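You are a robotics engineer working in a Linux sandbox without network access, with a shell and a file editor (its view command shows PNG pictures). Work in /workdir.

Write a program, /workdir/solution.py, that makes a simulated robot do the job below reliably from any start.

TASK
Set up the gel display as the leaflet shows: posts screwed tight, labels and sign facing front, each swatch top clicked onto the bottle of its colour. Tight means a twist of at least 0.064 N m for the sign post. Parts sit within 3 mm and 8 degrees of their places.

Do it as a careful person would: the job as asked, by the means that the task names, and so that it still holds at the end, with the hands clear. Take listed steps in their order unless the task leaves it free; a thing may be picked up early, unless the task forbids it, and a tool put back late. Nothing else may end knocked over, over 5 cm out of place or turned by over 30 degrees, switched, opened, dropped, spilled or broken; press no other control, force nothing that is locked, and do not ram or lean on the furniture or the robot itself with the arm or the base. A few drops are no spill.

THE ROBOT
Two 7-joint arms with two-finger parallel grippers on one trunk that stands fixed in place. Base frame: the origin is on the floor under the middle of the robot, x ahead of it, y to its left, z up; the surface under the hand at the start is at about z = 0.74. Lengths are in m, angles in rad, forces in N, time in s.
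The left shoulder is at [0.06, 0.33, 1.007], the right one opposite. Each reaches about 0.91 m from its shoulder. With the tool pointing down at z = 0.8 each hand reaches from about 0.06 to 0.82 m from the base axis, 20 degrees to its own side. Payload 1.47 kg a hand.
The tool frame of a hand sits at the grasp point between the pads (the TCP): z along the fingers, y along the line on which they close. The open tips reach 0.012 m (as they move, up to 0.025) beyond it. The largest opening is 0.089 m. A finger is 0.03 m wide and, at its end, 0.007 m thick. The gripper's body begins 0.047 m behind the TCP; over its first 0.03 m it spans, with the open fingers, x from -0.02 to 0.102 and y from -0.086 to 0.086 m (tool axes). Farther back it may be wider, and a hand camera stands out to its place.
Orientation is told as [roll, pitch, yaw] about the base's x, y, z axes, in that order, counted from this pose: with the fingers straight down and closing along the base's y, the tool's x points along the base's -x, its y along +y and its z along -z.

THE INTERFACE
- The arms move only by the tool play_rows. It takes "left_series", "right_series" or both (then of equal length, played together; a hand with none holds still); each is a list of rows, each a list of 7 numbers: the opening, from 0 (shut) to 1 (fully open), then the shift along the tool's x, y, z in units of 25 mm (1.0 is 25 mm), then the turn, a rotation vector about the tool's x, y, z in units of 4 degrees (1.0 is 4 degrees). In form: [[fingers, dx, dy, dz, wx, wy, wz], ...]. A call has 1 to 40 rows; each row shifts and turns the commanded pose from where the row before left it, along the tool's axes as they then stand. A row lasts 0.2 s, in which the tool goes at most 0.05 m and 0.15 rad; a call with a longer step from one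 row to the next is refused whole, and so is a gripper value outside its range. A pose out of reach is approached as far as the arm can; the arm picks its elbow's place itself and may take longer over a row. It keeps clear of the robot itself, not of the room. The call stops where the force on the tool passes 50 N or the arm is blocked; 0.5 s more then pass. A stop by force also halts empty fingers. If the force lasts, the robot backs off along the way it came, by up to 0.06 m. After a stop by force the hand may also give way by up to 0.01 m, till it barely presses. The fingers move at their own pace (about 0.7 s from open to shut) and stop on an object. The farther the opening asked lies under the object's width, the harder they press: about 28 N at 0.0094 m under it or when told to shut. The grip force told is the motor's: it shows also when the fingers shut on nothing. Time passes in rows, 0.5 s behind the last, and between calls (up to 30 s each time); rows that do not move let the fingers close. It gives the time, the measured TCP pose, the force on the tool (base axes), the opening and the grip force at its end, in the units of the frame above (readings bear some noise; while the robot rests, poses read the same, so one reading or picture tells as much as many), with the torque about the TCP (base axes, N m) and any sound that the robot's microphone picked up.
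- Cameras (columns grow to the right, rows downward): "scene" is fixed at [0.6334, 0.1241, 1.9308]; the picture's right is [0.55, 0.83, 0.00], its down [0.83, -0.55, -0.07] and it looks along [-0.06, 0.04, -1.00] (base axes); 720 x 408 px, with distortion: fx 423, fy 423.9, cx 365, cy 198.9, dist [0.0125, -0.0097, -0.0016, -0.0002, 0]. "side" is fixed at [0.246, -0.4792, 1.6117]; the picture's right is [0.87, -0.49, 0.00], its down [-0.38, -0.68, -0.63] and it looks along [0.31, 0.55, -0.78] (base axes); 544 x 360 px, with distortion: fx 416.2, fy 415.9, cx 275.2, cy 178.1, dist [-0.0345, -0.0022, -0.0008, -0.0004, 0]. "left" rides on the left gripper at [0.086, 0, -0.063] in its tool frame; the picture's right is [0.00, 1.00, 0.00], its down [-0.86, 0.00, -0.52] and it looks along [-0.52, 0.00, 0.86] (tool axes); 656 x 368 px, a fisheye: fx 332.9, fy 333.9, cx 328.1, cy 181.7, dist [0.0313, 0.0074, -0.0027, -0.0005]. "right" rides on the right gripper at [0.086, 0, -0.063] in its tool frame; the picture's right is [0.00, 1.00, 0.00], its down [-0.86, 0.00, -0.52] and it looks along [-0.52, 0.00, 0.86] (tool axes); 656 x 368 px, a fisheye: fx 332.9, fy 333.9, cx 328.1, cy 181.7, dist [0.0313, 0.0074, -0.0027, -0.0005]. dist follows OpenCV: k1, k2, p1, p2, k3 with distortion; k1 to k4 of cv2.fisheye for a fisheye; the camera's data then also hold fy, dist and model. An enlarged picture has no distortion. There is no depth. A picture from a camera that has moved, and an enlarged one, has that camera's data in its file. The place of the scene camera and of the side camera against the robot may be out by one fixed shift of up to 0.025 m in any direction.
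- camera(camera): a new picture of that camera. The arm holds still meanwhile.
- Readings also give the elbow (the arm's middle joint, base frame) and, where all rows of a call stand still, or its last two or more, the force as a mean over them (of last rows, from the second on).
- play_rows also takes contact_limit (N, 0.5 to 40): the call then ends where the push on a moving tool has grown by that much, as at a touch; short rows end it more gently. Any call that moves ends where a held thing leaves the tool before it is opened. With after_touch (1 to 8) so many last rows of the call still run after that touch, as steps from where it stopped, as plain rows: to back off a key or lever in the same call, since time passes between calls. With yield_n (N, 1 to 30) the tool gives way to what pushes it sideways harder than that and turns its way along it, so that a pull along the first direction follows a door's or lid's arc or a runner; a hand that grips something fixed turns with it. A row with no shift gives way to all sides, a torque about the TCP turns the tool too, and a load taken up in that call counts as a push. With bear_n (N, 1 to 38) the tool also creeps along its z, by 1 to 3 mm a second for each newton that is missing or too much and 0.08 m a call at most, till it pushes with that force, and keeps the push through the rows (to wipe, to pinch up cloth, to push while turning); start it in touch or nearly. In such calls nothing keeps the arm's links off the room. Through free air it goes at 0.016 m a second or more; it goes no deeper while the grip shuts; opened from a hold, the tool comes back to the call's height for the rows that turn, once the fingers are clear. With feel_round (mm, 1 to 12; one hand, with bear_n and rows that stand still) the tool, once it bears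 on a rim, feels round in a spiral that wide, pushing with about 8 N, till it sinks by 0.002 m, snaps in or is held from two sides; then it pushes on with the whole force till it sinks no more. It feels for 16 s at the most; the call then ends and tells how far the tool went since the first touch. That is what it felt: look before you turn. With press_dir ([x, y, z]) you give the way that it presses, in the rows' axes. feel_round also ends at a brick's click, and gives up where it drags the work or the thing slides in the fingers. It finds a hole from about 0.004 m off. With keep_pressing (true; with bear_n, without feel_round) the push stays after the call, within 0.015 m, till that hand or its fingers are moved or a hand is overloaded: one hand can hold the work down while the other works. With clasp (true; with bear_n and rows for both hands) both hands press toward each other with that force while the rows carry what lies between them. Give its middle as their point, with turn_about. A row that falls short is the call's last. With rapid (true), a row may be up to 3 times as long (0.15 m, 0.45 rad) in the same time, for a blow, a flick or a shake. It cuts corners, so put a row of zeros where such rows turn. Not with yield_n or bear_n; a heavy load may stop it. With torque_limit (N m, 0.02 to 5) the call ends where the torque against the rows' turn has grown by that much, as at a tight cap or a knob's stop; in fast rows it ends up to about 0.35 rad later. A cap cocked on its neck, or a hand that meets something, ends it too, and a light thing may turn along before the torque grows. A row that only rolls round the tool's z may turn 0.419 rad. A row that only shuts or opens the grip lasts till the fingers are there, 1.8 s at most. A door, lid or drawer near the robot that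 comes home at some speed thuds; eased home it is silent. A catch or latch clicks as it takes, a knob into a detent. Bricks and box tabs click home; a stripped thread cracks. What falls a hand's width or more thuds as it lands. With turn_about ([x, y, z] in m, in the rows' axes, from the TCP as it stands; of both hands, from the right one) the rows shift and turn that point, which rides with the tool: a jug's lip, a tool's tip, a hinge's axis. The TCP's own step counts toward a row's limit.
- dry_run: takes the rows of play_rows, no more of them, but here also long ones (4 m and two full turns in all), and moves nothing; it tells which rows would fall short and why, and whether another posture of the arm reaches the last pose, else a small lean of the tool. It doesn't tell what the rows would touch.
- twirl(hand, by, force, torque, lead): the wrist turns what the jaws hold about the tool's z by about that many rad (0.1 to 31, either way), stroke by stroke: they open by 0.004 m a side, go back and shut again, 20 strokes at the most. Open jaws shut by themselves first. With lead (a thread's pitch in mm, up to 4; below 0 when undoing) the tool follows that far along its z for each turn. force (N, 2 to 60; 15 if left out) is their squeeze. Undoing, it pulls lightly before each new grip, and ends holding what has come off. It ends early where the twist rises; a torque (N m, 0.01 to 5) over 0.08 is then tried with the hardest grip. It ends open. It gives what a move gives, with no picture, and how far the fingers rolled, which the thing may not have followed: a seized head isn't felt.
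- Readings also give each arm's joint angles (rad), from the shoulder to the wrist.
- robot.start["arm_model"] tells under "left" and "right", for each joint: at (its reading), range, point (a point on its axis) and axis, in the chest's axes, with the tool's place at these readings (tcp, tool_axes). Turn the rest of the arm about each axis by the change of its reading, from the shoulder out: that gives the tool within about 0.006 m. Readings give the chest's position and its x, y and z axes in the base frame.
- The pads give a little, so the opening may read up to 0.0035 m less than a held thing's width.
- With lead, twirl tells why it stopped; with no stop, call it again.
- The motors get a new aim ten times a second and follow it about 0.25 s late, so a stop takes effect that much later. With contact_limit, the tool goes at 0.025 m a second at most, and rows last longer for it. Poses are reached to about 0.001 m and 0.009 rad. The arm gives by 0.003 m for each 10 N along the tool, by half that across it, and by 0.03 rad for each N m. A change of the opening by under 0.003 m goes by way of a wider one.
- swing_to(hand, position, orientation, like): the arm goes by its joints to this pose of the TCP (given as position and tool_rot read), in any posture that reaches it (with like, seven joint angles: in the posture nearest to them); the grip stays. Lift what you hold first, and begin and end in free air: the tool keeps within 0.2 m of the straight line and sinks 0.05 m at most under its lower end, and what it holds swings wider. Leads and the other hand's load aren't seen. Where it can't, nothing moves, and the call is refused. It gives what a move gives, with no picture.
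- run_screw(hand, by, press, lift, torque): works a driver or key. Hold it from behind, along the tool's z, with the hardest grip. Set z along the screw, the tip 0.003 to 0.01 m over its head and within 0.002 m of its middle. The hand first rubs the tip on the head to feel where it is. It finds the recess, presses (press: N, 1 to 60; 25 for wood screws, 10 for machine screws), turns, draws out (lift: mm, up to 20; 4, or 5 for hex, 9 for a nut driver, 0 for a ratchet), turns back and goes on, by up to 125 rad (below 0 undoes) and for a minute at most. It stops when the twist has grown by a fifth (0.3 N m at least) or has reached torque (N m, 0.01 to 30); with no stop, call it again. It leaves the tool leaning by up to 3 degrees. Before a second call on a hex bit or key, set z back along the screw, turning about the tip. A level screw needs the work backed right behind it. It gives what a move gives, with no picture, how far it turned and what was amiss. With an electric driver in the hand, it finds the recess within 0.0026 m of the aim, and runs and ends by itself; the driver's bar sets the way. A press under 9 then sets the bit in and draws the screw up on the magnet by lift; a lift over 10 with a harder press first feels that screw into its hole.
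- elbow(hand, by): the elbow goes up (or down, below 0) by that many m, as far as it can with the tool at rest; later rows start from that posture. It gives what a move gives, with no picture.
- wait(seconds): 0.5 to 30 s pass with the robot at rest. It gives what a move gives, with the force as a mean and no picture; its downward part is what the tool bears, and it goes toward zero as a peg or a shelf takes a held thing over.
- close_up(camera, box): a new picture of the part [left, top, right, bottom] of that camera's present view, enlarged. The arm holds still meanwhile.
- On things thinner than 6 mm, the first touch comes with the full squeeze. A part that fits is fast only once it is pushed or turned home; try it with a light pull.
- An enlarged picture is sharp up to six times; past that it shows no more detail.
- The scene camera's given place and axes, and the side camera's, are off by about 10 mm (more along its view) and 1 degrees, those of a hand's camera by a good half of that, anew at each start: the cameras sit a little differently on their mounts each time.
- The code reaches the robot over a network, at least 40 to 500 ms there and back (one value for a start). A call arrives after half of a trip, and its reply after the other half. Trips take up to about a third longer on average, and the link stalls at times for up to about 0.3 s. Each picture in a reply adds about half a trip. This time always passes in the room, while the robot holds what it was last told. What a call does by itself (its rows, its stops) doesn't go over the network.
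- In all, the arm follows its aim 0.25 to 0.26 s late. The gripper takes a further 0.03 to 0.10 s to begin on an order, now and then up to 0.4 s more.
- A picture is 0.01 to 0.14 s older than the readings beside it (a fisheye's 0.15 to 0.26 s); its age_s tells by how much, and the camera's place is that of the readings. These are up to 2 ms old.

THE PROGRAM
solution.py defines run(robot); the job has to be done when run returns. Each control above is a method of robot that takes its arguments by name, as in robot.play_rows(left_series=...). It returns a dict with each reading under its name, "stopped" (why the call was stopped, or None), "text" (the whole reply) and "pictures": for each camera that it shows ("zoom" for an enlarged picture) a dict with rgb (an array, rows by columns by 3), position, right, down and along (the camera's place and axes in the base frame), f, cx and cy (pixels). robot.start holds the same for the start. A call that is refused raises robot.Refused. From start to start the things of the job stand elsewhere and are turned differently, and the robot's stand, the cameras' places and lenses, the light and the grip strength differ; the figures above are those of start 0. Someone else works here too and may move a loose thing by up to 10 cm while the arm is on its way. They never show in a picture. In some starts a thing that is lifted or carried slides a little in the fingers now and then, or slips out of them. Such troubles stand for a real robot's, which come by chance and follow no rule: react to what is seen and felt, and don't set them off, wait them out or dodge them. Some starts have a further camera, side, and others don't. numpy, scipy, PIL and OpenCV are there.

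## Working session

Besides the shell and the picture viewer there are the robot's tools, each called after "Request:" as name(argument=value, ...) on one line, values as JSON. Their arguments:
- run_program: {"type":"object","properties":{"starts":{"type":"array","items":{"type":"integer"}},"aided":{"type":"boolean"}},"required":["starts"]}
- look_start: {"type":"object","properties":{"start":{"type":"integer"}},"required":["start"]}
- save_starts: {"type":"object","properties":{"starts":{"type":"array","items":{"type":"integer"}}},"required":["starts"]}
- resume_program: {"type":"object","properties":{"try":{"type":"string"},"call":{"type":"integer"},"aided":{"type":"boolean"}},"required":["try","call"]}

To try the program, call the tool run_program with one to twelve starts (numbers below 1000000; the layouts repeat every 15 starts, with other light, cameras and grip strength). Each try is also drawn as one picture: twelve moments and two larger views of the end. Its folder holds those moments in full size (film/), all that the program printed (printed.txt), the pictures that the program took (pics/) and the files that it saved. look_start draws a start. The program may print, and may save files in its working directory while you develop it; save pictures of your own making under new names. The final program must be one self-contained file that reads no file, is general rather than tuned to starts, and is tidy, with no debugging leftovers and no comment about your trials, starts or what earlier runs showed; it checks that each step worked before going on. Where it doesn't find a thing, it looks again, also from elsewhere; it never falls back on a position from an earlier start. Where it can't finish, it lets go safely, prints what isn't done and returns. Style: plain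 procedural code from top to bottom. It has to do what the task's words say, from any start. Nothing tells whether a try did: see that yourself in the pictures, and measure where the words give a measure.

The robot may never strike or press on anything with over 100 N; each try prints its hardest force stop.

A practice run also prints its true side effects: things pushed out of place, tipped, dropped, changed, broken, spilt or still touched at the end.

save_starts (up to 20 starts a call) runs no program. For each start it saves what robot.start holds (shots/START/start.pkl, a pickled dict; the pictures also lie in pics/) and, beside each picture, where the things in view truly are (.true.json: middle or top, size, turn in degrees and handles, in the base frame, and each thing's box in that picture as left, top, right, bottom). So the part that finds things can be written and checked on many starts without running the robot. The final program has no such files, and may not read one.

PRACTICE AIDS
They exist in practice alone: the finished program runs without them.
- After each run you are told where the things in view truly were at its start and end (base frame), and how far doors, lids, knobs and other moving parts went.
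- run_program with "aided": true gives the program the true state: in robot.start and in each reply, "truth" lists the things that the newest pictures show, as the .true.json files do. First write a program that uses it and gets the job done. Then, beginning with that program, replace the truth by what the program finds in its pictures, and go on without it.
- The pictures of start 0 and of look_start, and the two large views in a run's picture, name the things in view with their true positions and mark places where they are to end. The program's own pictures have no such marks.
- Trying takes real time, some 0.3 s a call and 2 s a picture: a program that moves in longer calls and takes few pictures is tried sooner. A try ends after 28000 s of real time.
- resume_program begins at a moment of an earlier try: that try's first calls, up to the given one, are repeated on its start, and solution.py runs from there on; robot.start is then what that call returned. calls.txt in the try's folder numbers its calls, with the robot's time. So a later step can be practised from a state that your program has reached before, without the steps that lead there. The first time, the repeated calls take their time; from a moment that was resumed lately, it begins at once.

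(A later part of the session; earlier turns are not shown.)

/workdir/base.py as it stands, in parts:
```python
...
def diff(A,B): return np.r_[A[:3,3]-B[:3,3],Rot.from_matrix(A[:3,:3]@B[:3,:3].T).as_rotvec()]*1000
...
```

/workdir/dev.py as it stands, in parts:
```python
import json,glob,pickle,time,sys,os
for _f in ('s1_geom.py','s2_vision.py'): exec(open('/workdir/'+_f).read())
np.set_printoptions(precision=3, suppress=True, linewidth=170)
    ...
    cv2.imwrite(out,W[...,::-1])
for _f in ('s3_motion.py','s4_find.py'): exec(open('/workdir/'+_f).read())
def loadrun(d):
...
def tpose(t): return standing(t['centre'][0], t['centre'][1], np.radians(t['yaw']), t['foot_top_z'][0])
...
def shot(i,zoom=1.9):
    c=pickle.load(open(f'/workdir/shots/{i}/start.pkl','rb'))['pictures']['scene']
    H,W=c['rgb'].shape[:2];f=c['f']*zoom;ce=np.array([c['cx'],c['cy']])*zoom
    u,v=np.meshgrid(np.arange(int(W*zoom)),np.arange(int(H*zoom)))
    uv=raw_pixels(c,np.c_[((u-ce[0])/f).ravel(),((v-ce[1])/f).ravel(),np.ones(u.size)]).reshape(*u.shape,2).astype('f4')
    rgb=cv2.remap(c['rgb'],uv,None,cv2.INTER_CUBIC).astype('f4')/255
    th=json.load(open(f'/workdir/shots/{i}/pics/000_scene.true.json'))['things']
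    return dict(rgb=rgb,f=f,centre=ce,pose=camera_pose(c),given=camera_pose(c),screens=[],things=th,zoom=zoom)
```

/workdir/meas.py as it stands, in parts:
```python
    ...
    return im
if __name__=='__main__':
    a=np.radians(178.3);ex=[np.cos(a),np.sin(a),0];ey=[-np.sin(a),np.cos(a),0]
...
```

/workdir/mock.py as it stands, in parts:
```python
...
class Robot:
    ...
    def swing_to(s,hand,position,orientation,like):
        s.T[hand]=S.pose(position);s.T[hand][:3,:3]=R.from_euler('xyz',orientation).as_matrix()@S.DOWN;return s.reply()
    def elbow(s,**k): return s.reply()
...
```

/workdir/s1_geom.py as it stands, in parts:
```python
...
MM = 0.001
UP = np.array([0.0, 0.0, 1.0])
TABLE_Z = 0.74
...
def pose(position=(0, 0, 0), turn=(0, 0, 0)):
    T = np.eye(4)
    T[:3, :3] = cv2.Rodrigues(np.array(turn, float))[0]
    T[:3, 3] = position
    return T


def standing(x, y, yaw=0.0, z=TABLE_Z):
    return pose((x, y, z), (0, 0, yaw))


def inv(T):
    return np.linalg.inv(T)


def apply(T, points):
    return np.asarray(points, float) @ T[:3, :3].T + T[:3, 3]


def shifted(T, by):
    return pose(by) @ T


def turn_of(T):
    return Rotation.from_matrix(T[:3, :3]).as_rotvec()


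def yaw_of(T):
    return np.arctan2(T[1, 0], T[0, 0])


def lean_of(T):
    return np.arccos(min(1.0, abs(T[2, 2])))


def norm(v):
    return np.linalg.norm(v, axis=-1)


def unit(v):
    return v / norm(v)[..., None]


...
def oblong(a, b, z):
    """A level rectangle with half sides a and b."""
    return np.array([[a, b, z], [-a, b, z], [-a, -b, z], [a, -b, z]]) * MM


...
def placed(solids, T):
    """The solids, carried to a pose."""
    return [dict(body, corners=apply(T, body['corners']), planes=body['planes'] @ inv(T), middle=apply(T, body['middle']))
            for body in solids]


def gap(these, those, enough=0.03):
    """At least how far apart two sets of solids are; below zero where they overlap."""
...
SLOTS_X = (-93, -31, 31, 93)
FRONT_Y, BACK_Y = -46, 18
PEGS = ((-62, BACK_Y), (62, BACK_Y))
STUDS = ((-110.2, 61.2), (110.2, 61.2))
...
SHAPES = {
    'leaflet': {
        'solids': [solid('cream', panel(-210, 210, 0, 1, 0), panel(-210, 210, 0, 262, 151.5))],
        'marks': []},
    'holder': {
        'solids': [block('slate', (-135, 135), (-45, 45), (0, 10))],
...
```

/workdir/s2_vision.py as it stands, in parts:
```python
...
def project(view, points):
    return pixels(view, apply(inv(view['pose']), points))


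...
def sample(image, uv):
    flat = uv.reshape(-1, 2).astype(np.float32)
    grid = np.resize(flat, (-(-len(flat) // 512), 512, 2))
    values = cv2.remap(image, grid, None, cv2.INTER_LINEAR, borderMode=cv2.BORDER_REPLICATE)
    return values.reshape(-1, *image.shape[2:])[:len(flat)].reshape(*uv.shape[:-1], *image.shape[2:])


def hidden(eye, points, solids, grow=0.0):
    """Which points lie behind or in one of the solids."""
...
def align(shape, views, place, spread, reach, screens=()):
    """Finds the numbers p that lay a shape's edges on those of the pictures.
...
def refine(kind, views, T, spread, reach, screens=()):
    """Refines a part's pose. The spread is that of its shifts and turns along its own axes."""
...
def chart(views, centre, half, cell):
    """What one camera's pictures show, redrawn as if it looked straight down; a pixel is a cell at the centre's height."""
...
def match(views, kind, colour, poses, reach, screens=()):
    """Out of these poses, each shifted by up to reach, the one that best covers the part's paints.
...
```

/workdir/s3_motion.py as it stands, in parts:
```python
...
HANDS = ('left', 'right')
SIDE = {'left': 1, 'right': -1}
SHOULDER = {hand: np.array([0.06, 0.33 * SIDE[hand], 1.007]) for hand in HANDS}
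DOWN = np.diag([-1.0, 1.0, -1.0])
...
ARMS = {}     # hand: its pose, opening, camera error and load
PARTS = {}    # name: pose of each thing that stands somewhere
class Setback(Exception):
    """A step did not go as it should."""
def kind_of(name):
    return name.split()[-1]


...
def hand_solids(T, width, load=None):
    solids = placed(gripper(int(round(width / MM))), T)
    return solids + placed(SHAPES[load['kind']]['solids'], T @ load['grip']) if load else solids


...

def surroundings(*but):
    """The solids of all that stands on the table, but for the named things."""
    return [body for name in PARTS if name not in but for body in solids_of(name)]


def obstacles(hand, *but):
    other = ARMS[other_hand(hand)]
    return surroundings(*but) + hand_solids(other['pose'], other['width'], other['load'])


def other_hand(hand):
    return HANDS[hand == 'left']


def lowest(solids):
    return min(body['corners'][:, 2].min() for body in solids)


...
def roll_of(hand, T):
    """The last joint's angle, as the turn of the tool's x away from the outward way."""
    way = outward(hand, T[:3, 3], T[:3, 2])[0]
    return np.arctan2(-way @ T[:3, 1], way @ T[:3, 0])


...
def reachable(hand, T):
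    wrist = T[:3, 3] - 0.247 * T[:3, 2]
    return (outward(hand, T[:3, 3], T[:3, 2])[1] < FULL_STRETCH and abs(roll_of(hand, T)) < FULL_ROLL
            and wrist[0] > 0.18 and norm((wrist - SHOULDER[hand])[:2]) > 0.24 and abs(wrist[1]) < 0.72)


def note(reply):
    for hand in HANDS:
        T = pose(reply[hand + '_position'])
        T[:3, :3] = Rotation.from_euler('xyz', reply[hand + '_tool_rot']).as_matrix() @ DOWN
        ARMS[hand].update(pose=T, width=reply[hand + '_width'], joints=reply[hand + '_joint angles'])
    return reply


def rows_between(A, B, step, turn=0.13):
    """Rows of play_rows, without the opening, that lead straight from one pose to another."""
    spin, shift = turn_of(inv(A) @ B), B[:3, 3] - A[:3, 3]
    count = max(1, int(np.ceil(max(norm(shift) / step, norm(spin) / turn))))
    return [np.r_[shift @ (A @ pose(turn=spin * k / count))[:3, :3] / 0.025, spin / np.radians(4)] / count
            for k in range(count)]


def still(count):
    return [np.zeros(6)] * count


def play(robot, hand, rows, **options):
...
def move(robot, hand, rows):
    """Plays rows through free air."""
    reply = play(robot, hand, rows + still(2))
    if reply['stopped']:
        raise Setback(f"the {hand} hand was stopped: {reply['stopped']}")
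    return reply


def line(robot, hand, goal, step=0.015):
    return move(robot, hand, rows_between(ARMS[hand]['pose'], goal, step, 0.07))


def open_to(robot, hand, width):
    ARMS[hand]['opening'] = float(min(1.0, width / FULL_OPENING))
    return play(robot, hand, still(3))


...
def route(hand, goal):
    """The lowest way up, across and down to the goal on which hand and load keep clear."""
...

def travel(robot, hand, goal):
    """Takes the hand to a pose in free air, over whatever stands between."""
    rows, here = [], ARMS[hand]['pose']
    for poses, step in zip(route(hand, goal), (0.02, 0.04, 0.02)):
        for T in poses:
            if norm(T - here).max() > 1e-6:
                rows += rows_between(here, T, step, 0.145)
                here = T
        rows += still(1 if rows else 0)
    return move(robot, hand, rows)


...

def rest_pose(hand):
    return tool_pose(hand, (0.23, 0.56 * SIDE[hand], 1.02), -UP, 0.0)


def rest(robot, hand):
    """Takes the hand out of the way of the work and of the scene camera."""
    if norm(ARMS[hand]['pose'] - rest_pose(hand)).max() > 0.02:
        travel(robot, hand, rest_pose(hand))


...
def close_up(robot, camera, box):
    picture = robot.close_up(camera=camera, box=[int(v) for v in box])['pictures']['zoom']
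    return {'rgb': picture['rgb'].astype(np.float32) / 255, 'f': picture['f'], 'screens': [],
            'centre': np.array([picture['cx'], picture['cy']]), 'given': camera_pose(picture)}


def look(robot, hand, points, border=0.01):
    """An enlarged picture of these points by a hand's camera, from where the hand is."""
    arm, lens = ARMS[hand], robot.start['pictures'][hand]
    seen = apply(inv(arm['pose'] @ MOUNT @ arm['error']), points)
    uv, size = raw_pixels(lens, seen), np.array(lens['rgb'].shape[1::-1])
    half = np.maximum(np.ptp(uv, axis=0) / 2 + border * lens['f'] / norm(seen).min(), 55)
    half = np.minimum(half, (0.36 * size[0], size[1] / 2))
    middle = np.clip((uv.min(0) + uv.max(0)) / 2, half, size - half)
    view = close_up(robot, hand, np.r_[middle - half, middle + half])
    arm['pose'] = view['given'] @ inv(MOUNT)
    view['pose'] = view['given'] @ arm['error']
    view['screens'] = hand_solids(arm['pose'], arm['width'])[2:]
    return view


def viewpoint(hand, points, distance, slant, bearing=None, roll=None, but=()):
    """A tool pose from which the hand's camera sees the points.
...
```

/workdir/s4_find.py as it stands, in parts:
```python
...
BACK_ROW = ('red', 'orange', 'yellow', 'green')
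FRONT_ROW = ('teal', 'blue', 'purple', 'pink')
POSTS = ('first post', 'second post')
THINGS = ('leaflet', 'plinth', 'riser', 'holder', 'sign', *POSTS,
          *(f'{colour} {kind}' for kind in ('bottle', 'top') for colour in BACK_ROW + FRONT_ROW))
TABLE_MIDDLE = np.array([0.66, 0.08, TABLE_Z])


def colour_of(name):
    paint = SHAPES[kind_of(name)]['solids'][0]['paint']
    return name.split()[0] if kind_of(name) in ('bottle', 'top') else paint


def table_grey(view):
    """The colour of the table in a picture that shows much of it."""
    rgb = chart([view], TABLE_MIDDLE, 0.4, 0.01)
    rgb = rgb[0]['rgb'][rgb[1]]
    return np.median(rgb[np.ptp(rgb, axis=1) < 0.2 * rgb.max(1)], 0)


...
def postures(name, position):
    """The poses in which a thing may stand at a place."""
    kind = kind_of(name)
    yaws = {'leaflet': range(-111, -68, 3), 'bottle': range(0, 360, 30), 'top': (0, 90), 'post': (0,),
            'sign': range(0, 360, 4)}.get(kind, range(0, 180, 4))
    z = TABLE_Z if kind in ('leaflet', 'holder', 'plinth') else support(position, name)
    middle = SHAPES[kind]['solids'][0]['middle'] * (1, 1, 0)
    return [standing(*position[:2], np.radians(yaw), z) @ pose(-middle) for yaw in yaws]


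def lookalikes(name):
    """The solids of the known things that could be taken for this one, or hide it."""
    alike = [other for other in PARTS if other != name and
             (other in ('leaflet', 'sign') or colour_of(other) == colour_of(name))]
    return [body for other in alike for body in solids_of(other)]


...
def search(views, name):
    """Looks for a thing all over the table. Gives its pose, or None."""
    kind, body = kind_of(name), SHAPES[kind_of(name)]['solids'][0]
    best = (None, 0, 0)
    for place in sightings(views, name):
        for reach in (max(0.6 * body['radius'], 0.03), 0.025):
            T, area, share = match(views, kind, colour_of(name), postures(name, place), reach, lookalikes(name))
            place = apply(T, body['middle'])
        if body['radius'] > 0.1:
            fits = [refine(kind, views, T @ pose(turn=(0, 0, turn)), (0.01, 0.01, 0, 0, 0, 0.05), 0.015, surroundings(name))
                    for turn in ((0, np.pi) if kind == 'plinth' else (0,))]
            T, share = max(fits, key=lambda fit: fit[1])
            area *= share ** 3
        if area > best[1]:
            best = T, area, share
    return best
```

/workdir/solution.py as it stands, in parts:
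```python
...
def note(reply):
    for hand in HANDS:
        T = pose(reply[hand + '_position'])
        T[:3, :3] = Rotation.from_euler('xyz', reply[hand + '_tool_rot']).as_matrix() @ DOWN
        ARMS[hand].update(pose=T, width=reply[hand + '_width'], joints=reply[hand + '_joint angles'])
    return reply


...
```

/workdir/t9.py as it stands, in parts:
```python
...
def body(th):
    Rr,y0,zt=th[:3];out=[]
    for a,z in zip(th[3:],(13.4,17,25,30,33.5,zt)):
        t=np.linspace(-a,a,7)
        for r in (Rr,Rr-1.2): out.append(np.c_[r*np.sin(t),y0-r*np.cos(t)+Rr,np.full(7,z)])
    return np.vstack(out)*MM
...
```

```bash
cd /workdir
python3 - <<'E'
s=open('s3_motion.py').read()
s=s.replace("""    return solids + placed(SHAPES[load['kind']]['solids'], T @ load['grip']) if load else solids""",
"""    return solids + placed(SHAPES[kind_of(load['name'])]['solids'], T @ load['pose']) if load else solids""")
s=s.replace('''def surroundings(''','''def box_of(name, T=None):
    """The corners of the box round a thing, where it is or at another pose."""
    corners = np.vstack([body['corners'] for body in SHAPES[kind_of(name)]['solids']])
    return apply(PARTS[name] if T is None else T, list(itertools.product(*zip(corners.min(0), corners.max(0)))))


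def surroundings(''')
a=s.index("def travel(");b=s.index("def rest_pose(")
s=s[:a]+'''def posture_for(hand, T):
    """Joint angles near those that reach a pose with the elbow up and the wrist unwound."""
    way = T[:3, 3] - 0.247 * T[:3, 2] - SHOULDER[hand]
    return np.array([-SIDE[hand] * np.arctan2(way[1], way[0]), -0.4, 0, 2.1, 0, 1.4, -SIDE[hand] * roll_of(hand, T)])


def astray(hand):
    """How far the elbow has wandered sideways, told by the last joint."""
    return abs(ARMS[hand]['joints'][6] - posture_for(hand, ARMS[hand]['pose'])[6])


def travel(robot, hand, goal):
    """Takes the hand to a pose in free air, over whatever stands between."""
    if astray(hand) > 0.35:
        note(robot.elbow(hand=hand, by=0.3))
    rows, here = [], ARMS[hand]['pose']
    for poses, step in zip(route(hand, goal), (0.02, 0.04, 0.02)):
        for T in poses:
            if norm(T - here).max() > 1e-6:
                rows += rows_between(here, T, step, 0.145)
                here = T
        rows += still(1 if rows else 0)
    move(robot, hand, rows)
    shift, turn = apart(ARMS[hand]['pose'], goal)
    if shift > 0.012 or turn > 0.08:
        raise Setback(f'the {hand} hand did not get to its place')


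def swing(robot, hand, goal):
    """Takes the empty hand to a pose by its joints."""
    angles = Rotation.from_matrix(goal[:3, :3] @ DOWN).as_euler('xyz')
    note(robot.swing_to(hand=hand, position=goal[:3, 3].tolist(), orientation=angles.tolist(),
                        like=posture_for(hand, goal).tolist()))


'''+s[b:]
s=s.replace('''    if norm(ARMS[hand]['pose'] - rest_pose(hand)).max() > 0.02:
        travel(robot, hand, rest_pose(hand))
''','''    if apart(ARMS[hand]['pose'], rest_pose(hand))[0] > 0.02:
        travel(robot, hand, rest_pose(hand))
        if abs(ARMS[hand]['joints'][2]) > 0.8:
            swing(robot, hand, rest_pose(hand))
''')
s=s.replace("""    view['screens'] = hand_solids(arm['pose'], arm['width'])[2:]
""","""    view['screens'] = hand_solids(arm['pose'], arm['width'])[2:]
    view['grey'] = arm['grey']
""")
s=s.replace("""    view['screens'] = hand_solids(arm['pose'], arm['width'])[2:]
""","""    other = ARMS[other_hand(hand)]
    view['screens'] = hand_solids(arm['pose'], arm['width'])[2:] + hand_solids(other['pose'], other['width'])
""")
open('s3_motion.py','w').write(s)
s=open('s1_geom.py').read()
s=s.replace('''def norm(v):''','''def apart(A, B):
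    """The distance and the angle between two poses."""
    return norm(A[:3, 3] - B[:3, 3]), norm(turn_of(inv(A) @ B))


def norm(v):''')
s=s.replace("return np.arccos(min(1.0, abs(T[2, 2])))","return np.arccos(np.clip(T[2, 2], -1, 1))")
open('s1_geom.py','w').write(s)
s=open('s4_find.py').read()
s=s.replace("'bottle': range(0, 360, 30)","'bottle': range(-135, -45, 15)")
s=s.replace("""        if area > best[1]:
            best = T, area, share
    return best
""","""        if area > best[1] and share > (0.5 if body['radius'] > 0.1 else 0.1):
            best = T, area
    return best[0]
""").replace("best = (None, 0, 0)","best = (None, 0)")
s+='''

def overview(robot):
    """The scene camera's picture of the table, with both hands out of the way."""
    for hand in HANDS:
        rest(robot, hand)
    size = np.array(robot.start['pictures']['scene']['rgb'].shape[1::-1])
    tiles = [close_up(robot, 'scene', np.r_[size * corner, size * corner + size * 0.53])
             for corner in itertools.product((0, 0.47), repeat=2)]
    view = chart([dict(tile, pose=tile['given']) for tile in tiles], TABLE_MIDDLE, 0.72, 1.3 * MM)[0]
    view.update(given=view['pose'], pose=SCENE['error'] @ view['pose'])
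    view['grey'] = table_grey(view)
    return view


def find_all(view, names):
    for name in names:
        PARTS.pop(name, None)
    for name in names:
        T = search([view], name)
        if T is not None:
            PARTS[name] = T


def tie_scene(view, seen_at):
    """Corrects the scene camera's place, so that the plinth which it saw lies where the hands found it."""
    middle = pose(PARTS['plinth'][:3, 3])
    rough = PARTS['plinth'] @ inv(seen_at) @ view['pose'] @ inv(view['given'])

    def error(p):
        return middle @ pose(p[:3], p[3:]) @ inv(middle) @ rough

    p, _ = align(SHAPES['plinth'], [view], lambda p, _: inv(error(p) @ view['given']) @ PARTS['plinth'],
                 (0.01, 0.01, 0.02, 0.005, 0.005, 0.01), 0.008, surroundings('plinth'))
    SCENE['error'] = error(p)
    view['pose'] = SCENE['error'] @ view['given']


def relocate(name, T):
    """Notes a thing's new pose; what is fitted to the plinth goes with it."""
    if name == 'plinth':
        for fitted in FITTED:
            PARTS[fitted] = T @ inv(PARTS['plinth']) @ PARTS[fitted]
    PARTS[name] = T


def look_at(robot, hand, name, distance, slant, border=0.01, **wishes):
    travel(robot, hand, viewpoint(hand, box_of(name), distance, slant, but=[name], **wishes))
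    return look(robot, hand, box_of(name), border)


def calibrate(robot, hand):
    """Finds how the hand's camera sits on its mount, and the plinth's pose, from five sides."""
    rest(robot, other_hand(hand))
    views = [look_at(robot, hand, 'plinth', distance, slant, 0.02, roll=roll) for roll, distance, slant in
             ((-2.2, 0.25, 0.55), (-1.1, 0.32, 0.85), (0, 0.25, 0.3), (1.1, 0.22, 0.85), (2.2, 0.3, 0.55))]
    p, share = align(SHAPES['plinth'], views,
                     lambda p, view: inv(view['pose'] @ pose(p[:3], p[3:6])) @ PARTS['plinth'] @ standing(*p[6:], 0),
                     (0.006, 0.006, 0.012, 0.012, 0.012, 0.012, 0.02, 0.02, 0.1), 0.02, surroundings('plinth'))
    if share < 0.6:
        raise Setback(f'the {hand} camera could not be set on the plinth')
    ARMS[hand]['error'] = ARMS[hand]['error'] @ pose(p[:3], p[3:6])
    ARMS[hand]['grey'] = np.median([table_grey(view) for view in views], 0)
    relocate('plinth', PARTS['plinth'] @ standing(*p[6:], 0))


def get_bearings(robot):
    """Finds all things, and brings the three cameras to agree."""
    scene = overview(robot)
    find_all(scene, ('leaflet', 'plinth'))
    if 'plinth' not in PARTS:
        raise Setback('the plinth was not seen')
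    seen_at = PARTS['plinth']
    view = look_at(robot, 'left', 'plinth', 0.36, 0.4, 0.06)
    find_all(dict(view, grey=table_grey(view)), ['plinth'])
    if 'plinth' not in PARTS:
        raise Setback('the plinth was not seen from near by')
    tie_scene(scene, seen_at)
    find_all(scene, THINGS)
    seen_at = PARTS['plinth']
    for hand in HANDS:
        calibrate(robot, hand)
    tie_scene(scene, seen_at)
    find_all(scene, [name for name in THINGS if name != 'plinth'])


def label_side(views, T, screens):
    """A bottle's pose turned so that its front is the face on which writing shows, or None."""
    patch = np.array([[(x, -15.4, z) for x in np.linspace(-8.5, 8.5, 35)] for z in np.linspace(15, 30, 31)]) * MM
    best = (0.05, None)
    for view, quarter in itertools.product(views, range(4)):
        turned, eye = T @ pose(turn=(0, 0, quarter * np.pi / 2)), view['pose'][:3, 3]
        points = apply(turned, patch)
        facing = unit(points.mean((0, 1)) - eye) @ turned[:3, 1]
        if facing > 0.25 and hidden(eye, points.reshape(-1, 3), screens + view['screens']).mean() < 0.2:
            rgb = sample(cv2.GaussianBlur(view['rgb'], (0, 0), 1), project(view, points)) / view['grey']
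            light = rgb.mean(2)
            writing = np.mean(abs(light - cv2.GaussianBlur(light, (0, 0), 3))) / light.mean()
            if writing > best[0] and np.mean(np.ptp(rgb, axis=2) < 0.25 * rgb.max(2)) > 0.7:
                best = (writing, turned)
    return best[1]


def nail_side(views, T, screens):
    """A top's pose turned so that its nail fits the pictures, or None where that is in doubt."""
    fits = [refine('top', views, T @ pose(turn=(0, 0, turn)), (MM, MM, 0, 0, 0, 0.3), 2 * MM, screens)
            for turn in np.arange(10) * np.pi / 5]
    best, share = max(fits, key=lambda fit: fit[1])
    rival = max(other for turned, other in fits if apart(turned, best)[1] > 0.3)
    return best if len(views) > 1 and share > rival + 0.06 else None


def inspect(robot, hand, name):
    """Measures a loose part from near by, from as many sides as it takes."""
    kind, screens = kind_of(name), surroundings(name)
    distance, slant = {'bottle': (0.17, 0.7), 'top': (0.16, 0.85), 'post': (0.26, 0.9)}.get(kind, (0.27, 0.7))
    front = yaw_of(PARTS[name]) - np.pi / 2 if kind in ('bottle', 'sign') else -2.2 * SIDE[hand]
    views = []
    for turn in (0, np.pi / 2, np.pi, -np.pi / 2):
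        views.append(look_at(robot, hand, name, distance, slant, 0.01 if views else 0.025, bearing=front + turn * SIDE[hand]))
        T = PARTS[name]
        if len(views) == 1:
            poses = [T @ pose(turn=(0, 0, yaw)) for yaw in (np.arange(6) * np.pi / 12 if kind == 'bottle' else (0,))]
            T = match(views, kind, colour_of(name), poses, 0.025, lookalikes(name))[0]
        spin = {'bottle': 0.2, 'riser': 0.03, 'sign': 0.03}.get(kind, 0)
        T, share = refine(kind, views, T, (3 * MM, 3 * MM, 0, 0, 0, spin), 4 * MM, screens)
        if share < 0.45:
            raise Setback(f'the {name} is not where it was seen')
        PARTS[name] = T
        if kind in ('bottle', 'top'):
            T = (label_side if kind == 'bottle' else nail_side)(views, T, screens)
        if T is not None:
            PARTS[name] = refine(kind, views, T, (MM, MM, 0, 0, 0, spin), 1.5 * MM, screens)[0]
            return
    raise Setback(f'the front of the {name} was not made out')
'''
s=s.replace('''TABLE_MIDDLE = np.array([0.66, 0.08, TABLE_Z])
''','''TABLE_MIDDLE = np.array([0.66, 0.08, TABLE_Z])

SCENE = {'error': np.eye(4)}    # what takes the scene camera's given pose to its true one
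FITTED = []                     # the parts that are in their places
''')
open('s4_find.py','w').write(s)
E
cat > s5_job.py <<'E'


# ---------------------------------------------------------------- choosing grips

FINGER_TIP = 0.025
FINGER_HALF = 0.0155


def grip(width, spare, low, spin, tilt, skew=0.0, shift=9 * MM):
    """A way to hold a part: the tool's pose in the part's frame, with the openings before and after.

    The pads reach down to the height low. The tool is spun about the part's upright axis, tilted
    about the line on which it closes, and skewed across it; a skewed part comes round to the pads.
    """
    corner = -np.clip(tilt / 0.4, -1, 1) * shift
    pinch = standing(0, 0, spin, low + (FINGER_HALF - abs(corner)) * np.sin(abs(tilt))) @ pose(turn=(0, np.pi, 0))
    tool = pose(turn=(0, tilt, 0)) @ pose((-corner, 0, -FINGER_TIP))
    middle = pose((0, 0, -0.012))
    return {'pose': pinch @ middle @ pose(turn=(skew, 0, 0)) @ inv(middle) @ tool, 'held': inv(pinch @ tool),
            'width': width, 'opening': width + spare, 'tilt': abs(tilt), 'cost': abs(tilt) + 1.5 * abs(skew)}


@functools.cache
def grips(kind):
    tilts, spins, halves = np.radians([0, 10, -10, 20, -20, 30, -30, 40, -40, 50, -50]), np.arange(24) * np.pi / 12, (0, np.pi)
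    if kind == 'sign':
        return [grip(0.014, 0.025 + 0.06 * abs(skew), 0.028, spin, tilt, skew)
                for spin, tilt, skew in itertools.product(halves, tilts[:5], np.radians(np.arange(-40, 41, 5)))]
    if kind == 'riser':
        by_sides = [grip(0.048, 0.018 + 0.05 * abs(skew), 0.012, spin, tilt, skew, 0)
                    for spin, tilt, skew in itertools.product(halves, tilts, np.radians([0, 8, -8]))]
        return by_sides + [grip(0.031, 0.013, 0.0355, spin + np.pi / 2, tilt, shift=FINGER_HALF - 3 * MM)
                           for spin, tilt in itertools.product(halves, tilts[5:])]
    width, low = {'bottle': (0.018, 0.045), 'top': (0.024, 0.0035), 'post': (0.014, 0.108)}[kind]
    return [grip(width, 0.016, low, spin, tilt) for spin, tilt in itertools.product(spins, tilts)]


def standoff(name, T):
    """The pose, back along the tool, at which the fingers are just clear of a part that they would hold at T."""
    corners = apply(inv(T), box_of(name, np.eye(4)))
    return T @ pose((0, 0, min(corners[:, 2].min() - FINGER_TIP, -0.02) - 0.008)) if kind_of(name) in ('bottle', 'top', 'post') \
        else T @ pose((0, 0, -0.05))


def room(hand, name, way, T, around):
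    """How much room the open hand has round a part at the pose T; below zero where it can't take it there."""
    tool, back = T @ way['pose'], T @ standoff(name, way['pose'])
    if tool[2, 2] > -0.3 or not all(reachable(hand, P) for P in (tool, back, shifted(tool, 0.025 * UP))):
        return -1.0
    least = 0.012
    for P in (tool, shifted(tool, (back - tool)[:3, 3] / 2), back):
        solids = hand_solids(P, way['opening'])
        least = min(gap(solids, around, least), least if lowest(solids) > TABLE_Z + 2 * MM else -1.0)
        if least < 0:
            break
    return least


def usable(hand, name, ways, T, *but):
    """Those of the grips that fit round a part at the pose T, each with a cost, the cheapest first."""
    around = [body for body in obstacles(hand, name, *but) if norm(body['middle'] - T[:3, 3]) < body['radius'] + 0.35]
    found = []
    for way in ways:
        clear = room(hand, name, way, T, around)
        if clear > 3 * MM:
            roll = abs(roll_of(hand, T @ way['pose']))
            found.append((way['cost'] + 50 * (0.012 - clear) + max(0, roll - 2.2) + 0.02 * roll, way))
    return sorted(found, key=lambda pair: pair[0])


def settled(way):
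    """A grip as it is once the part has come round to the pads."""
    return dict(way, pose=inv(way['held']))


def free_places(hand, name, keep_clear=()):
    """Poses on the open table where a part can wait, those handy for this hand first."""
    around = surroundings(name) + list(keep_clear)
    spots = sorted(itertools.product(np.arange(0.34, 0.66, 0.03), np.arange(-0.38, 0.48, 0.03)),
                   key=lambda spot: norm(np.subtract(spot, (0.42, 0.28 * SIDE[hand]))))
    for x, y in spots:
        for yaw in np.arange(12) * np.pi / 6:
            T = standing(x, y, yaw)
            solids = placed(SHAPES[kind_of(name)]['solids'], T)
            corners = box_of(name, T)
            if corners[:, 0].min() > 0.3 and -0.42 < corners[:, 1].min() and corners[:, 1].max() < 0.53 \
                    and gap(solids, around, 0.045) >= 0.045:
                yield T


def plan(hand, name, goal, keep_clear=()):
    """A grip that takes a part to its goal or, failing that, to a place from which another grip does.

    Gives the grip and that place, which is None where the part goes straight to its goal.
    """
    kind = kind_of(name)
    here = usable(hand, name, grips(kind), PARTS[name])
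    steepest = {'post': 0.8, 'sign': 0.4}.get(kind, 0.2)
    there = [] if goal is None else usable(hand, name, [settled(way) for way in grips(kind) if way['tilt'] < steepest], goal)
    direct = [(cost + more, way) for cost, way in here for more, last in there if last['held'] is way['held']]
    if direct:
        return min(direct, key=lambda pair: pair[0])[1], None
    last = [way for _, way in there[:12]]
    for T in itertools.islice(free_places(hand, name, keep_clear), 200 if here and (last or goal is None) else 0):
        if goal is None or usable(hand, name, last, T):
            for _, way in here[:12]:
                if usable(hand, name, [settled(way)], T):
                    return way, T
    raise Setback(f'no grip was found for the {name}')


# ---------------------------------------------------------------- picking and placing


def nearer_hand(robot, position):
    """Chooses the hand for a place, and takes the other out of its way."""
    hand = HANDS[int(position[1] < 0)]
    rest(robot, other_hand(hand))
    return hand


def close_on(robot, hand, name, way):
    """Comes up to a part, looks once more, and shuts the fingers on it."""
    kind, arm = kind_of(name), ARMS[hand]
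    back = standoff(name, way['pose'])
    open_to(robot, hand, way['opening'])
    travel(robot, hand, PARTS[name] @ back)
    view = look(robot, hand, near(box_of(name), arm['pose'][:3, 3]))
    spin = 0.01 if kind in ('riser', 'sign', 'plinth') else 0
    T, share = refine(kind, [view], PARTS[name], (1.5 * MM, 1.5 * MM, 0, 0, 0, spin), 3 * MM, surroundings(name))
    if share < 0.45 or apart(T, PARTS[name])[0] > 5 * MM:
        raise Setback(f'the {name} has moved')
    relocate(name, T)
    rows = rows_between(arm['pose'], T @ back, 0.005) + rows_between(T @ back, T @ way['pose'], 0.005)
    if play(robot, hand, rows + still(2), contact_limit=5)['stopped']:
        line(robot, hand, T @ back)
        raise Setback(f'the fingers met something at the {name}')
    open_to(robot, hand, 0)


def near(points, centre, reach=0.09):
    """The points, each drawn in to within reach of the centre."""
    return centre + (points - centre) * np.minimum(1, reach / norm((points - centre)[:, :2]))[:, None] ** (1, 1, 0)


def pick_up(robot, hand, name, way):
    arm = ARMS[hand]
    close_on(robot, hand, name, way)
    arm['load'] = {'name': name, 'pose': way['held'], 'way': settled(way)}
    del PARTS[name]
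    line(robot, hand, shifted(arm['pose'], 0.025 * UP), 0.005)
    open_to(robot, hand, 0)
    check_hold(hand)


def check_hold(hand):
    arm = ARMS[hand]
    if abs(arm['width'] - arm['load']['way']['width']) > 5 * MM:
        raise Setback(f"the {arm['load']['name']} is not rightly in the {hand} hand")


def carried(hand):
    """The pose of what a hand holds."""
    return ARMS[hand]['pose'] @ ARMS[hand]['load']['pose']


def tool_for(hand, T):
    """The tool's pose that brings what it holds to the pose T."""
    return T @ inv(ARMS[hand]['load']['pose'])


def measure_load(robot, hand, watcher, border):
    """Finds how a part lies in the hand, by the watcher's camera. Gives the picture."""
    load = ARMS[hand]['load']
    check_hold(hand)
    box = box_of(load['name'], carried(hand))
    view = look(robot, watcher, near(box, ARMS[hand]['pose'][:3, 3]) if watcher == hand else box, border)
    kind, tool = kind_of(load['name']), ARMS[hand]['pose']
    pads = pose((0, 0, 0.015))
    twist = {'bottle': 0.03, 'top': 0.03}.get(kind, 1e-4)
    across = 0.3 * MM if watcher == hand else 1.5 * MM

    def held(p):
        return pads @ pose(p[:3], (p[3], p[4], 0)) @ inv(pads) @ load['pose'] @ pose(turn=(0, 0, p[5]))

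    p, share = align(SHAPES[kind], [view], lambda p, _: inv(view['pose']) @ tool @ held(p),
                     (3 * MM, across, 3 * MM, 0.004, 0.06, twist), 6 * MM, surroundings())
    if share < 0.4:
        raise Setback(f"the {load['name']} was not seen in the {hand} hand")
    load['pose'] = held(p)
    return view


def lower(robot, hand, goal, force=3.0):
    """Brings the load over its goal and down till it touches. Gives how high over the goal it has stayed."""
    above = shifted(goal, UP * (carried(hand) - goal)[2, 3])
    line(robot, hand, tool_for(hand, above))
    rows = rows_between(ARMS[hand]['pose'], tool_for(hand, shifted(goal, -4 * MM * UP)), 2 * MM)
    reply = play(robot, hand, rows + still(1), contact_limit=force)
    check_hold(hand)
    return reply


def press(robot, hand, force, **options):
    """Pushes the load straight down."""
    way = (-UP @ ARMS[hand]['pose'][:3, :3]).tolist()
    return play(robot, hand, still(6), bear_n=force, press_dir=way, **options)


def let_go(robot, hand):
    """Opens the fingers and draws them back."""
    arm, load = ARMS[hand], ARMS[hand]['load']
    PARTS[load['name']] = carried(hand)
    arm['load'] = None
    open_to(robot, hand, load['way']['opening'])
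    line(robot, hand, PARTS[load['name']] @ standoff(load['name'], inv(load['pose'])), 0.008)


def set_down(robot, hand, T):
    """Stands the load on the table."""
    name = ARMS[hand]['load']['name']
    travel(robot, hand, tool_for(hand, shifted(T, 0.015 * UP)))
    measure_load(robot, hand, hand, 0.01)
    lower(robot, hand, T, 2.0)
    let_go(robot, hand)
    PARTS[name] = standing(*PARTS[name][:2, 3], yaw_of(PARTS[name]))


def move_aside(robot, name, keep_clear):
    hand = nearer_hand(robot, PARTS[name][:3, 3])
    inspect(robot, hand, name)
    way, place = plan(hand, name, None, keep_clear)
    pick_up(robot, hand, name, way)
    set_down(robot, hand, place)


# ---------------------------------------------------------------- bringing the plinth within reach

PLINTH_GYRATION = 0.085


def flat_points(points):
    points = np.asarray(points)
    return points[..., 0] + 1j * points[..., 1]


def strain(middle, way):
    """By how much a plinth lies out of the upright reach of either hand, or too near; places are complex numbers."""
    ends = middle[..., None] + way[..., None] * flat_points([*STUDS, (-93, FRONT_Y), (93, FRONT_Y)]) * MM
    corners = middle[..., None] + way[..., None] * flat_points(oblong(140, 76, 0))
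    far = np.max([abs(ends - flat_points(SHOULDER[hand])).max(-1) for hand in HANDS], 0)
    return np.maximum(far - 0.665, 0.285 - corners.real.min(-1))


def plan_pull():
    """A peg and a path along which to pull it, with the plinth's poses on the way and the small parts in it."""
    P = PARTS['plinth']
    options = list(itertools.product(flat_points(PEGS) * MM, np.arange(0.33, 0.62, 0.015), np.arange(-0.15, 0.16, 0.015),
                                     (-0.6, -0.3, 0, 0.3, 0.6)))
    peg, x, y, bend = np.array(options).T
    way = np.full(len(peg), np.exp(1j * yaw_of(P)))
    start = flat_points(P[:3, 3]) + way * peg
    k = np.linspace(0, 1, 25)[:, None]
    path = start + (x + 1j * y - start) * (k + 1j * bend * k * (1 - k))
    ways = [way]
    for step in np.diff(path, axis=0):
        ways.append(ways[-1] * np.exp(1j * (np.conj(ways[-1] * peg) * step).imag / (PLINTH_GYRATION ** 2 + abs(peg) ** 2)))
    ways = np.array(ways)
    middles = path - ways * peg
    cost = abs(np.diff(path, axis=0)).sum(0) + 20 * np.maximum(0, strain(middles[-1], ways[-1]) + 0.015)
    in_way = {}
    for name in PARTS.keys() - {'plinth'}:
        corners = flat_points(box_of(name)[::2][[0, 1, 3, 2, 0]])
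        small = kind_of(name) in ('bottle', 'top')
        outline = corners[:4].mean(keepdims=True) if small else np.linspace(corners[:-1], corners[1:], 9).ravel()
        local = (outline[:, None, None] - middles) / ways
        clear = np.hypot(np.maximum(abs(local.real) - 0.14, 0), np.maximum(abs(local.imag) - 0.076, 0)).min(0)
        touches = (clear < np.minimum(clear[0] - 3 * MM, 0.04 if small else 0.02)).any(0)
        if small:
            in_way[name] = touches | (clear[-1] < 0.03)
        cost = cost + (0.15 * in_way[name] if small else 10 * touches)
    best = cost.argmin()
    poses = [standing(m.real, m.imag, np.angle(w)) for m, w in zip(middles[:, best], ways[:, best])]
    return (peg[best].real, peg[best].imag, 0), poses, sorted(name for name in in_way if in_way[name][best])


def pull(robot, peg, poses):
    """Pinches a peg and draws the plinth along."""
    points = [apply(T, peg) for T in poses]
    hand = nearer_hand(robot, points[0])
    arm, around, options = ARMS[hand], obstacles(hand, 'plinth'), []
    for spin, tilt in itertools.product(np.arange(24) * np.pi / 12, (0, 0.2, -0.2)):
        way = grip(0.0095, 0.02, 0.0255, spin, tilt)
        way['pose'] = shifted(way['pose'], peg)
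        tools = [shifted(poses[0] @ way['pose'], point - points[0]) for point in points[::4]]
        if all(reachable(hand, T) and reachable(hand, T @ pose((0, 0, -0.05))) for T in tools):
            clear = min(gap(hand_solids(T, way['opening']), around) for T in tools)
            options.append((abs(tilt) + 0.1 * abs(roll_of(hand, tools[3])) - 30 * clear, clear, way))
    if not options or min(options, key=lambda option: option[0])[1] < 5 * MM:
        raise Setback('no grip was found for the plinth')
    way = min(options, key=lambda option: option[0])[2]
    close_on(robot, hand, 'plinth', way)
    try:
        if abs(arm['width'] - way['width']) > 5 * MM:
            raise Setback('the peg was missed')
        tools = [shifted(arm['pose'], point - points[0]) for point in points]
        move(robot, hand, [row for A, B in zip(tools, tools[1:]) for row in rows_between(A, B, 0.008)])
        PARTS['plinth'] = poses[-1]
    finally:
        open_to(robot, hand, way['opening'])
        line(robot, hand, arm['pose'] @ pose((0, 0, -0.05)))


def bring_plinth(robot):
    """Step 1: stands the plinth where both hands reach all of it."""
    for pulls in range(4):
        P = PARTS['plinth']
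        if strain(flat_points(P[:3, 3]), np.exp(1j * yaw_of(P))) < 0:
            if pulls:
                for hand in HANDS:
                    calibrate(robot, hand)
            return
        peg, poses, in_way = plan_pull()
        for name in in_way:
            move_aside(robot, name, [body for T in poses[::2] for body in placed(SHAPES['plinth']['solids'][:1], T)])
        pull(robot, peg, poses)
        survey(robot)
    raise Setback('the plinth is not within reach')


# ---------------------------------------------------------------- the job

STEPS = (*POSTS, 'riser', *(f'{colour} {kind}' for row in (BACK_ROW, FRONT_ROW) for kind in ('bottle', 'top')
                            for colour in row), 'sign')
DEPTH = {'post': 0.010, 'riser': 0.012, 'bottle': 0.008, 'top': 0.010, 'sign': 0.009}


def base_of(name):
    """The part that carries this one."""
    colour = colour_of(name)
    return f'{colour} bottle' if kind_of(name) == 'top' else 'riser' if colour in BACK_ROW else 'plinth'


def goal_of(name):
    """A part's place on the display, as the leaflet shows it."""
    kind, colour, P = kind_of(name), colour_of(name), PARTS['plinth']
    if kind == 'top':
        x, y, z = apply(PARTS[base_of(name)], (0, 0, 0.062))
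        return standing(x, y, yaw_of(P), z)
    if colour in BACK_ROW:
        x, y, z = apply(PARTS['riser'], (SLOTS_X[BACK_ROW.index(colour)] * MM, 0, 0.034))
        return standing(x, y, yaw_of(P), z)
    if kind == 'bottle':
        return P @ pose(np.array([SLOTS_X[FRONT_ROW.index(colour)], FRONT_Y, 14]) * MM)
    if kind == 'post':
        return P @ pose(np.array([*STUDS[POSTS.index(name)], 22 if name in FITTED else 25]) * MM)
    return P @ pose(np.array((0, BACK_Y, 22) if kind == 'riser' else (0, STUDS[0][1], 172)) * MM)


def off_goal(name, T):
    """How far a pose is from a part's place: sideways, in height and in angle."""
    goal = goal_of(name)
    return norm((T - goal)[:2, 3]), (T - goal)[2, 3], lean_of(T) if kind_of(name) == 'post' else apart(T, goal)[1]


def seat(robot, hand, name, spin):
    """Takes the load to its place and works it home. Spin is the turn about its axis that it may keep."""
    kind, base = kind_of(name), base_of(name)
    watcher = other_hand(hand) if kind == 'sign' else hand
    for _ in range(3):
        travel(robot, hand, tool_for(hand, shifted(goal_of(name) @ spin, (DEPTH[kind] + 0.012) * UP)))
        if watcher != hand:
            travel(robot, watcher, viewpoint(watcher, box_of(name, carried(hand)), 0.3, 1.1,
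                                             yaw_of(PARTS['plinth']) % np.pi + (np.pi / 2) * np.sign(np.cos(yaw_of(PARTS['plinth']) % np.pi)) * SIDE[watcher]))
        view = measure_load(robot, hand, watcher, 0.035)
        screens = surroundings(base) + placed(SHAPES[kind]['solids'], carried(hand))
        T, share = refine(kind_of(base), [view], PARTS[base], (1.5 * MM, 1.5 * MM, 0, 0, 0, 0.005), 3 * MM, screens)
        if share < 0.4:
            raise Setback(f'the {base} has moved')
        relocate(base, T)
        goal = goal_of(name) @ spin
        heard = lower(robot, hand, goal).get('heard')
        if off_goal(name, carried(hand))[1] > 2.5 * MM:
            heard = press(robot, hand, 8, feel_round=3).get('heard') or heard
        heard = press(robot, hand, 10).get('heard') or heard
        measure_load(robot, hand, watcher, 0.01)
        aside, high, turned = off_goal(name, carried(hand))
        if aside < 2.5 * MM and high < 2.5 * MM and turned < 0.12:
            return
        line(robot, hand, shifted(ARMS[hand]['pose'], (DEPTH[kind] + 0.012 - high) * UP), 0.005)
    raise Setback(f'the {name} would not go home')


def tighten(robot, hand, name):
    """Screws a post that stands on its stud tight."""
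    ways = usable(hand, name, [way for way in grips('post') if way['tilt'] == 0], PARTS[name])
    if not ways:
        raise Setback(f'no grip was found to tighten the {name}')
    way = ways[0][1]
    close_on(robot, hand, name, way)
    for _ in range(3):
        reply = note(robot.twirl(hand=hand, by=25, force=20, torque=0.1, lead=1.0))
        tight = 'rose to the torque' in reply['text']
        if tight:
            break
    open_to(robot, hand, way['opening'])
    line(robot, hand, shifted(ARMS[hand]['pose'], 0.06 * UP), 0.008)
    if not tight:
        raise Setback(f'the {name} did not get tight')


def install(robot, name):
    """Fetches a part and fits it."""
    kind = kind_of(name)
    for _ in range(4):
        if name not in PARTS:
            raise Setback(f'the {name} was not seen')
        hand = nearer_hand(robot, PARTS[name][:3, 3])
        inspect(robot, hand, name)
        spins = [pose(turn=(0, 0, yaw)) for yaw in {'post': np.arange(8) * np.pi / 4, 'riser': (0, np.pi)}.get(kind, (0,))]
        spins.sort(key=lambda spin: apart(goal_of(name) @ spin, PARTS[name])[1])
        plans = []
        for spin in spins:
            try:
                plans.append((*plan(hand, name, goal_of(name) @ spin), spin))
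            except Setback:
                continue
            if plans[-1][1] is None:
                break
        if not plans:
            raise Setback(f'no grip was found for the {name}')
        way, stop, spin = plans[-1] if plans[-1][1] is None else plans[0]
        pick_up(robot, hand, name, way)
        if stop is not None:
            set_down(robot, hand, stop)
            continue
        seat(robot, hand, name, spin)
        let_go(robot, hand)
        if kind == 'post':
            PARTS[name] = goal_of(name)
            tighten(robot, hand, name)
        FITTED.append(name)
        PARTS[name] = goal_of(name)
        return
    raise Setback(f'the {name} could not be brought to its place')


def survey(robot):
    """Finds anew the plinth and all that is not yet fitted to it."""
    scene = overview(robot)
    T, share = refine('plinth', [scene], PARTS['plinth'], (0.01, 0.01, 0, 0, 0, 0.1), 0.03, surroundings('plinth'))
    if share < 0.7:
        T = search([scene], 'plinth')
    if T is None:
        raise Setback('the plinth was not seen')
    if apart(T, PARTS['plinth'])[0] > 3 * MM or apart(T, PARTS['plinth'])[1] > 0.02:
        relocate('plinth', T)
    find_all(scene, [name for name in STEPS if name not in FITTED])


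def run(robot):
    for hand in HANDS:
        ARMS[hand] = {'opening': 1.0, 'error': np.eye(4), 'grey': np.ones(3), 'load': None}
    note(robot.start)
    for hand in HANDS:
        swing(robot, hand, rest_pose(hand))
    get_bearings(robot)
    bring_plinth(robot)
    for name in STEPS:
        install(robot, name)
    for hand in HANDS:
        rest(robot, hand)
E
cat > build.sh <<'E'
#!/bin/bash
cd /workdir; cat s1_geom.py s2_vision.py s3_motion.py s4_find.py s5_job.py "$@" > solution.py; python3 -m pyflakes solution.py 2>/dev/null; python3 -c "import solution"
E
./build.sh; sed -i "s/'s3_motion.py','s4_find.py'/'s3_motion.py','s4_find.py','s5_job.py'/" dev.py
python3 - <<'E'
exec(open('/workdir/dev.py').read())
for tilt in (0,.5,-.5):
    g=grip(.024,.016,.0035,0,tilt);print(tilt,g['pose'][:3,3],g['pose'][:3,2],lowest(hand_solids(g['pose'],.024)))
E
```

```text
0 [-0.     0.     0.029] [ 0.  0. -1.] 0.003681818181818182
0.5 [0.004 0.    0.033] [-0.479  0.    -0.878] 0.0036595604657982533
-0.5 [-0.004  0.     0.033] [ 0.479  0.    -0.878] 0.0036595604657982533
```

```bash
cd /workdir; cat > t19.py <<'E'
from dev import *
from multiprocessing import Pool
def one(i):
    v=shot(i);PARTS.clear();posts=list(POSTS)
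    for t in v['things']:
        w=t['name'].split();n=posts.pop(0) if w[-1]=='post' else w[-1] if w[0]=='display' else w[0]+' '+w[-1]
        PARTS[n]=tpose(t)
    if 'sign' not in PARTS or 'plinth' not in PARTS or 'riser' not in PARTS: return None
    PARTS['holder']=PARTS['sign']@pose((0,-.028,-.01))
    # scene error from the riser and sign boxes
    A=[];B=[]
    for t in v['things']:
        if 'box' in t and 'top' in t['name'] or 'box' in t and 'bottle' in t['name']:
            b=np.array(t['box'])*1.9;A.append(project(v,np.array(t['centre'])));B.append((b[:2]+b[2:])/2)
    d=np.median(np.array(B)-A,0);v['centre']=v['centre']+d;v['grey']=table_grey(v)
    names=[n for n in THINGS if n not in PARTS];find_all(v,names)
    return dict(PARTS)
with Pool(2) as p: L=p.map(one,range(35))
pickle.dump(L,open('layouts.pkl','wb'))
for i,l in enumerate(L): print(i,None if l is None else ([n for n in THINGS if n not in l],l['leaflet'][:2,3] if 'leaflet' in l else 0),end='; ')
E
python3 t19.py
cat > mock.py <<'E'
"""Kinematic stand-in for the robot with perfect vision, to try the planners offline."""
import pickle,json,sys,time,numpy as np,traceback
from scipy.spatial.transform import Rotation as R
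import solution as S
L=pickle.load(open('/workdir/layouts.pkl','rb'))
class Robot:
    class Refused(Exception): pass
    def __init__(s,i):
        s.start=pickle.load(open(f'/workdir/shots/{i}/start.pkl','rb'));s.T={};s.w={};s.rows=0;s.calls=0;s.want=0
        for h in S.HANDS:
            s.T[h]=S.pose(s.start[h+'_position']);s.T[h][:3,:3]=S.DOWN;s.w[h]=0.0885
    def reply(s):
        s.calls+=1;r={'stopped':None,'text':'rose to the torque','t':s.rows*.2,'heard':'snap'}
        for h in S.HANDS:
            r[h+'_position']=s.T[h][:3,3].copy();r[h+'_tool_rot']=R.from_matrix(s.T[h][:3,:3]@S.DOWN).as_euler('xyz');r[h+'_width']=s.w[h];r[h+'_joint angles']=S.posture_for(h,s.T[h])
        return r
    def play_rows(s,**k):
        for h in S.HANDS:
            for row in k.get(h+'_series',[]):
                d=np.array(row[1:4])*.025;w=np.array(row[4:])*np.radians(4)
                assert np.linalg.norm(d)<.05 and np.linalg.norm(w)<.15,row
                s.T[h]=s.T[h]@S.pose(d,w);s.w[h]=row[0]*.0885 or s.want;s.rows+=1
            if h+'_series' in k and k.get('contact_limit',9)<4: s.T[h]=S.shifted(s.T[h],.004*S.UP)
        return s.reply()
    def swing_to(s,hand,position,orientation,like):
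        s.T[hand]=S.pose(position);s.T[hand][:3,:3]=R.from_euler('xyz',orientation).as_matrix()@S.DOWN;return s.reply()
    def elbow(s,**k): return s.reply()
    def twirl(s,**k): return s.reply()
    def close_up(s,camera,box):
        C=s.T[camera]@S.MOUNT if camera in s.T else np.eye(4);s.calls+=1
        return {'pictures':{'zoom':dict(rgb=np.zeros((9,9,3),np.uint8),f=500,cx=4,cy=4,position=C[:3,3],right=C[:3,0],down=C[:3,1],along=C[:3,2])}}
S.refine=lambda kind,views,T,*a:(T,1.0)
S.match=lambda views,kind,colour,poses,*a:(poses[0],1,1.0)
S.align=lambda shape,views,place,spread,*a:(np.zeros(len(spread)),1.0)
S.label_side=lambda views,T,s:T
S.nail_side=lambda views,T,s:T if len(views)>1 else None
S.table_grey=lambda v:np.ones(3)
S.survey=lambda robot:[S.rest(robot,h) for h in S.HANDS]
_close=S.close_on
OUT=[]
def close_on(robot,hand,name,way):
    robot.want=way['width'];w=name.split()
    OUT.append(f"{w[0][:3]}{w[-1][0].upper()}{hand[0] if (hand=='left')!=(w[-1] in('bottle','riser')) else ''}"+(f"{np.degrees(way['cost']):.0f}" if way['cost'] else ''))
    _close(robot,hand,name,way)
S.close_on=close_on
def one(i):
    if L[i] is None: return f'{i} none'
    S.PARTS.clear();S.FITTED.clear();OUT.clear();r=Robot(i);t0=time.time();rng=np.random.default_rng(i)
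    def bearings(robot):
        S.PARTS.update(L[i])
        for n in S.THINGS:
            if n not in S.PARTS and 'top' in n: S.PARTS[n]=S.standing(.5+.05*S.THINGS.index(n)%4,-.4)
            if n in S.PARTS and 'top' in n: S.PARTS[n]=S.standing(*S.PARTS[n][:2,3],rng.uniform(-3,3))
        for h in S.HANDS: S.calibrate(robot,h)
    S.get_bearings=bearings
    try: S.run(r);e=''
    except S.Setback as x: e='FAIL '+str(x)+' @'+'>'.join(f.name for f in traceback.extract_tb(x.__traceback__)[2:])
    P=S.PARTS['plinth']
    return f"{i} P({P[0,3]:.2f},{P[1,3]:.2f},{np.degrees(S.yaw_of(P)):.0f}) {' '.join(OUT)} t={r.rows*.2:.0f} calls={r.calls} cpu={time.time()-t0:.0f} {e}"
if __name__=='__main__':
    from multiprocessing import Pool
    with Pool(2) as p:
        for o in p.imap(one,list(map(int,sys.argv[1:]))): print(o,flush=True)
E
export OMP_NUM_THREADS=1; timeout 500 python3 mock.py 0 1 2 3
```

```text
multiprocessing.pool.RemoteTraceback: 
"""
Traceback (most recent call last):
  File "/workdir/t19.py", line 16, in one
    names=[n for n in THINGS if n not in PARTS];find_all(v,names)
                                                ~~~~~~~~^^^^^^^^^
  File "<string>", line 113, in find_all
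  File "<string>", line 82, in search
  File "<string>", line 62, in sightings
ValueError: attempt to get argmax of an empty sequence
"""

The above exception was the direct cause of the following exception:

Traceback (most recent call last):
  File "/workdir/t19.py", line 18, in <module>
    with Pool(2) as p: L=p.map(one,range(35))
                         ~~~~~^^^^^^^^^^^^^^^
ValueError: attempt to get argmax of an empty sequence
Traceback (most recent call last):
  File "/workdir/mock.py", line 5, in <module>
    L=pickle.load(open('/workdir/layouts.pkl','rb'))
                  ~~~~^^^^^^^^^^^^^^^^^^^^^^^^^^^^^
FileNotFoundError: [Errno 2] No such file or directory: '/workdir/layouts.pkl'
```

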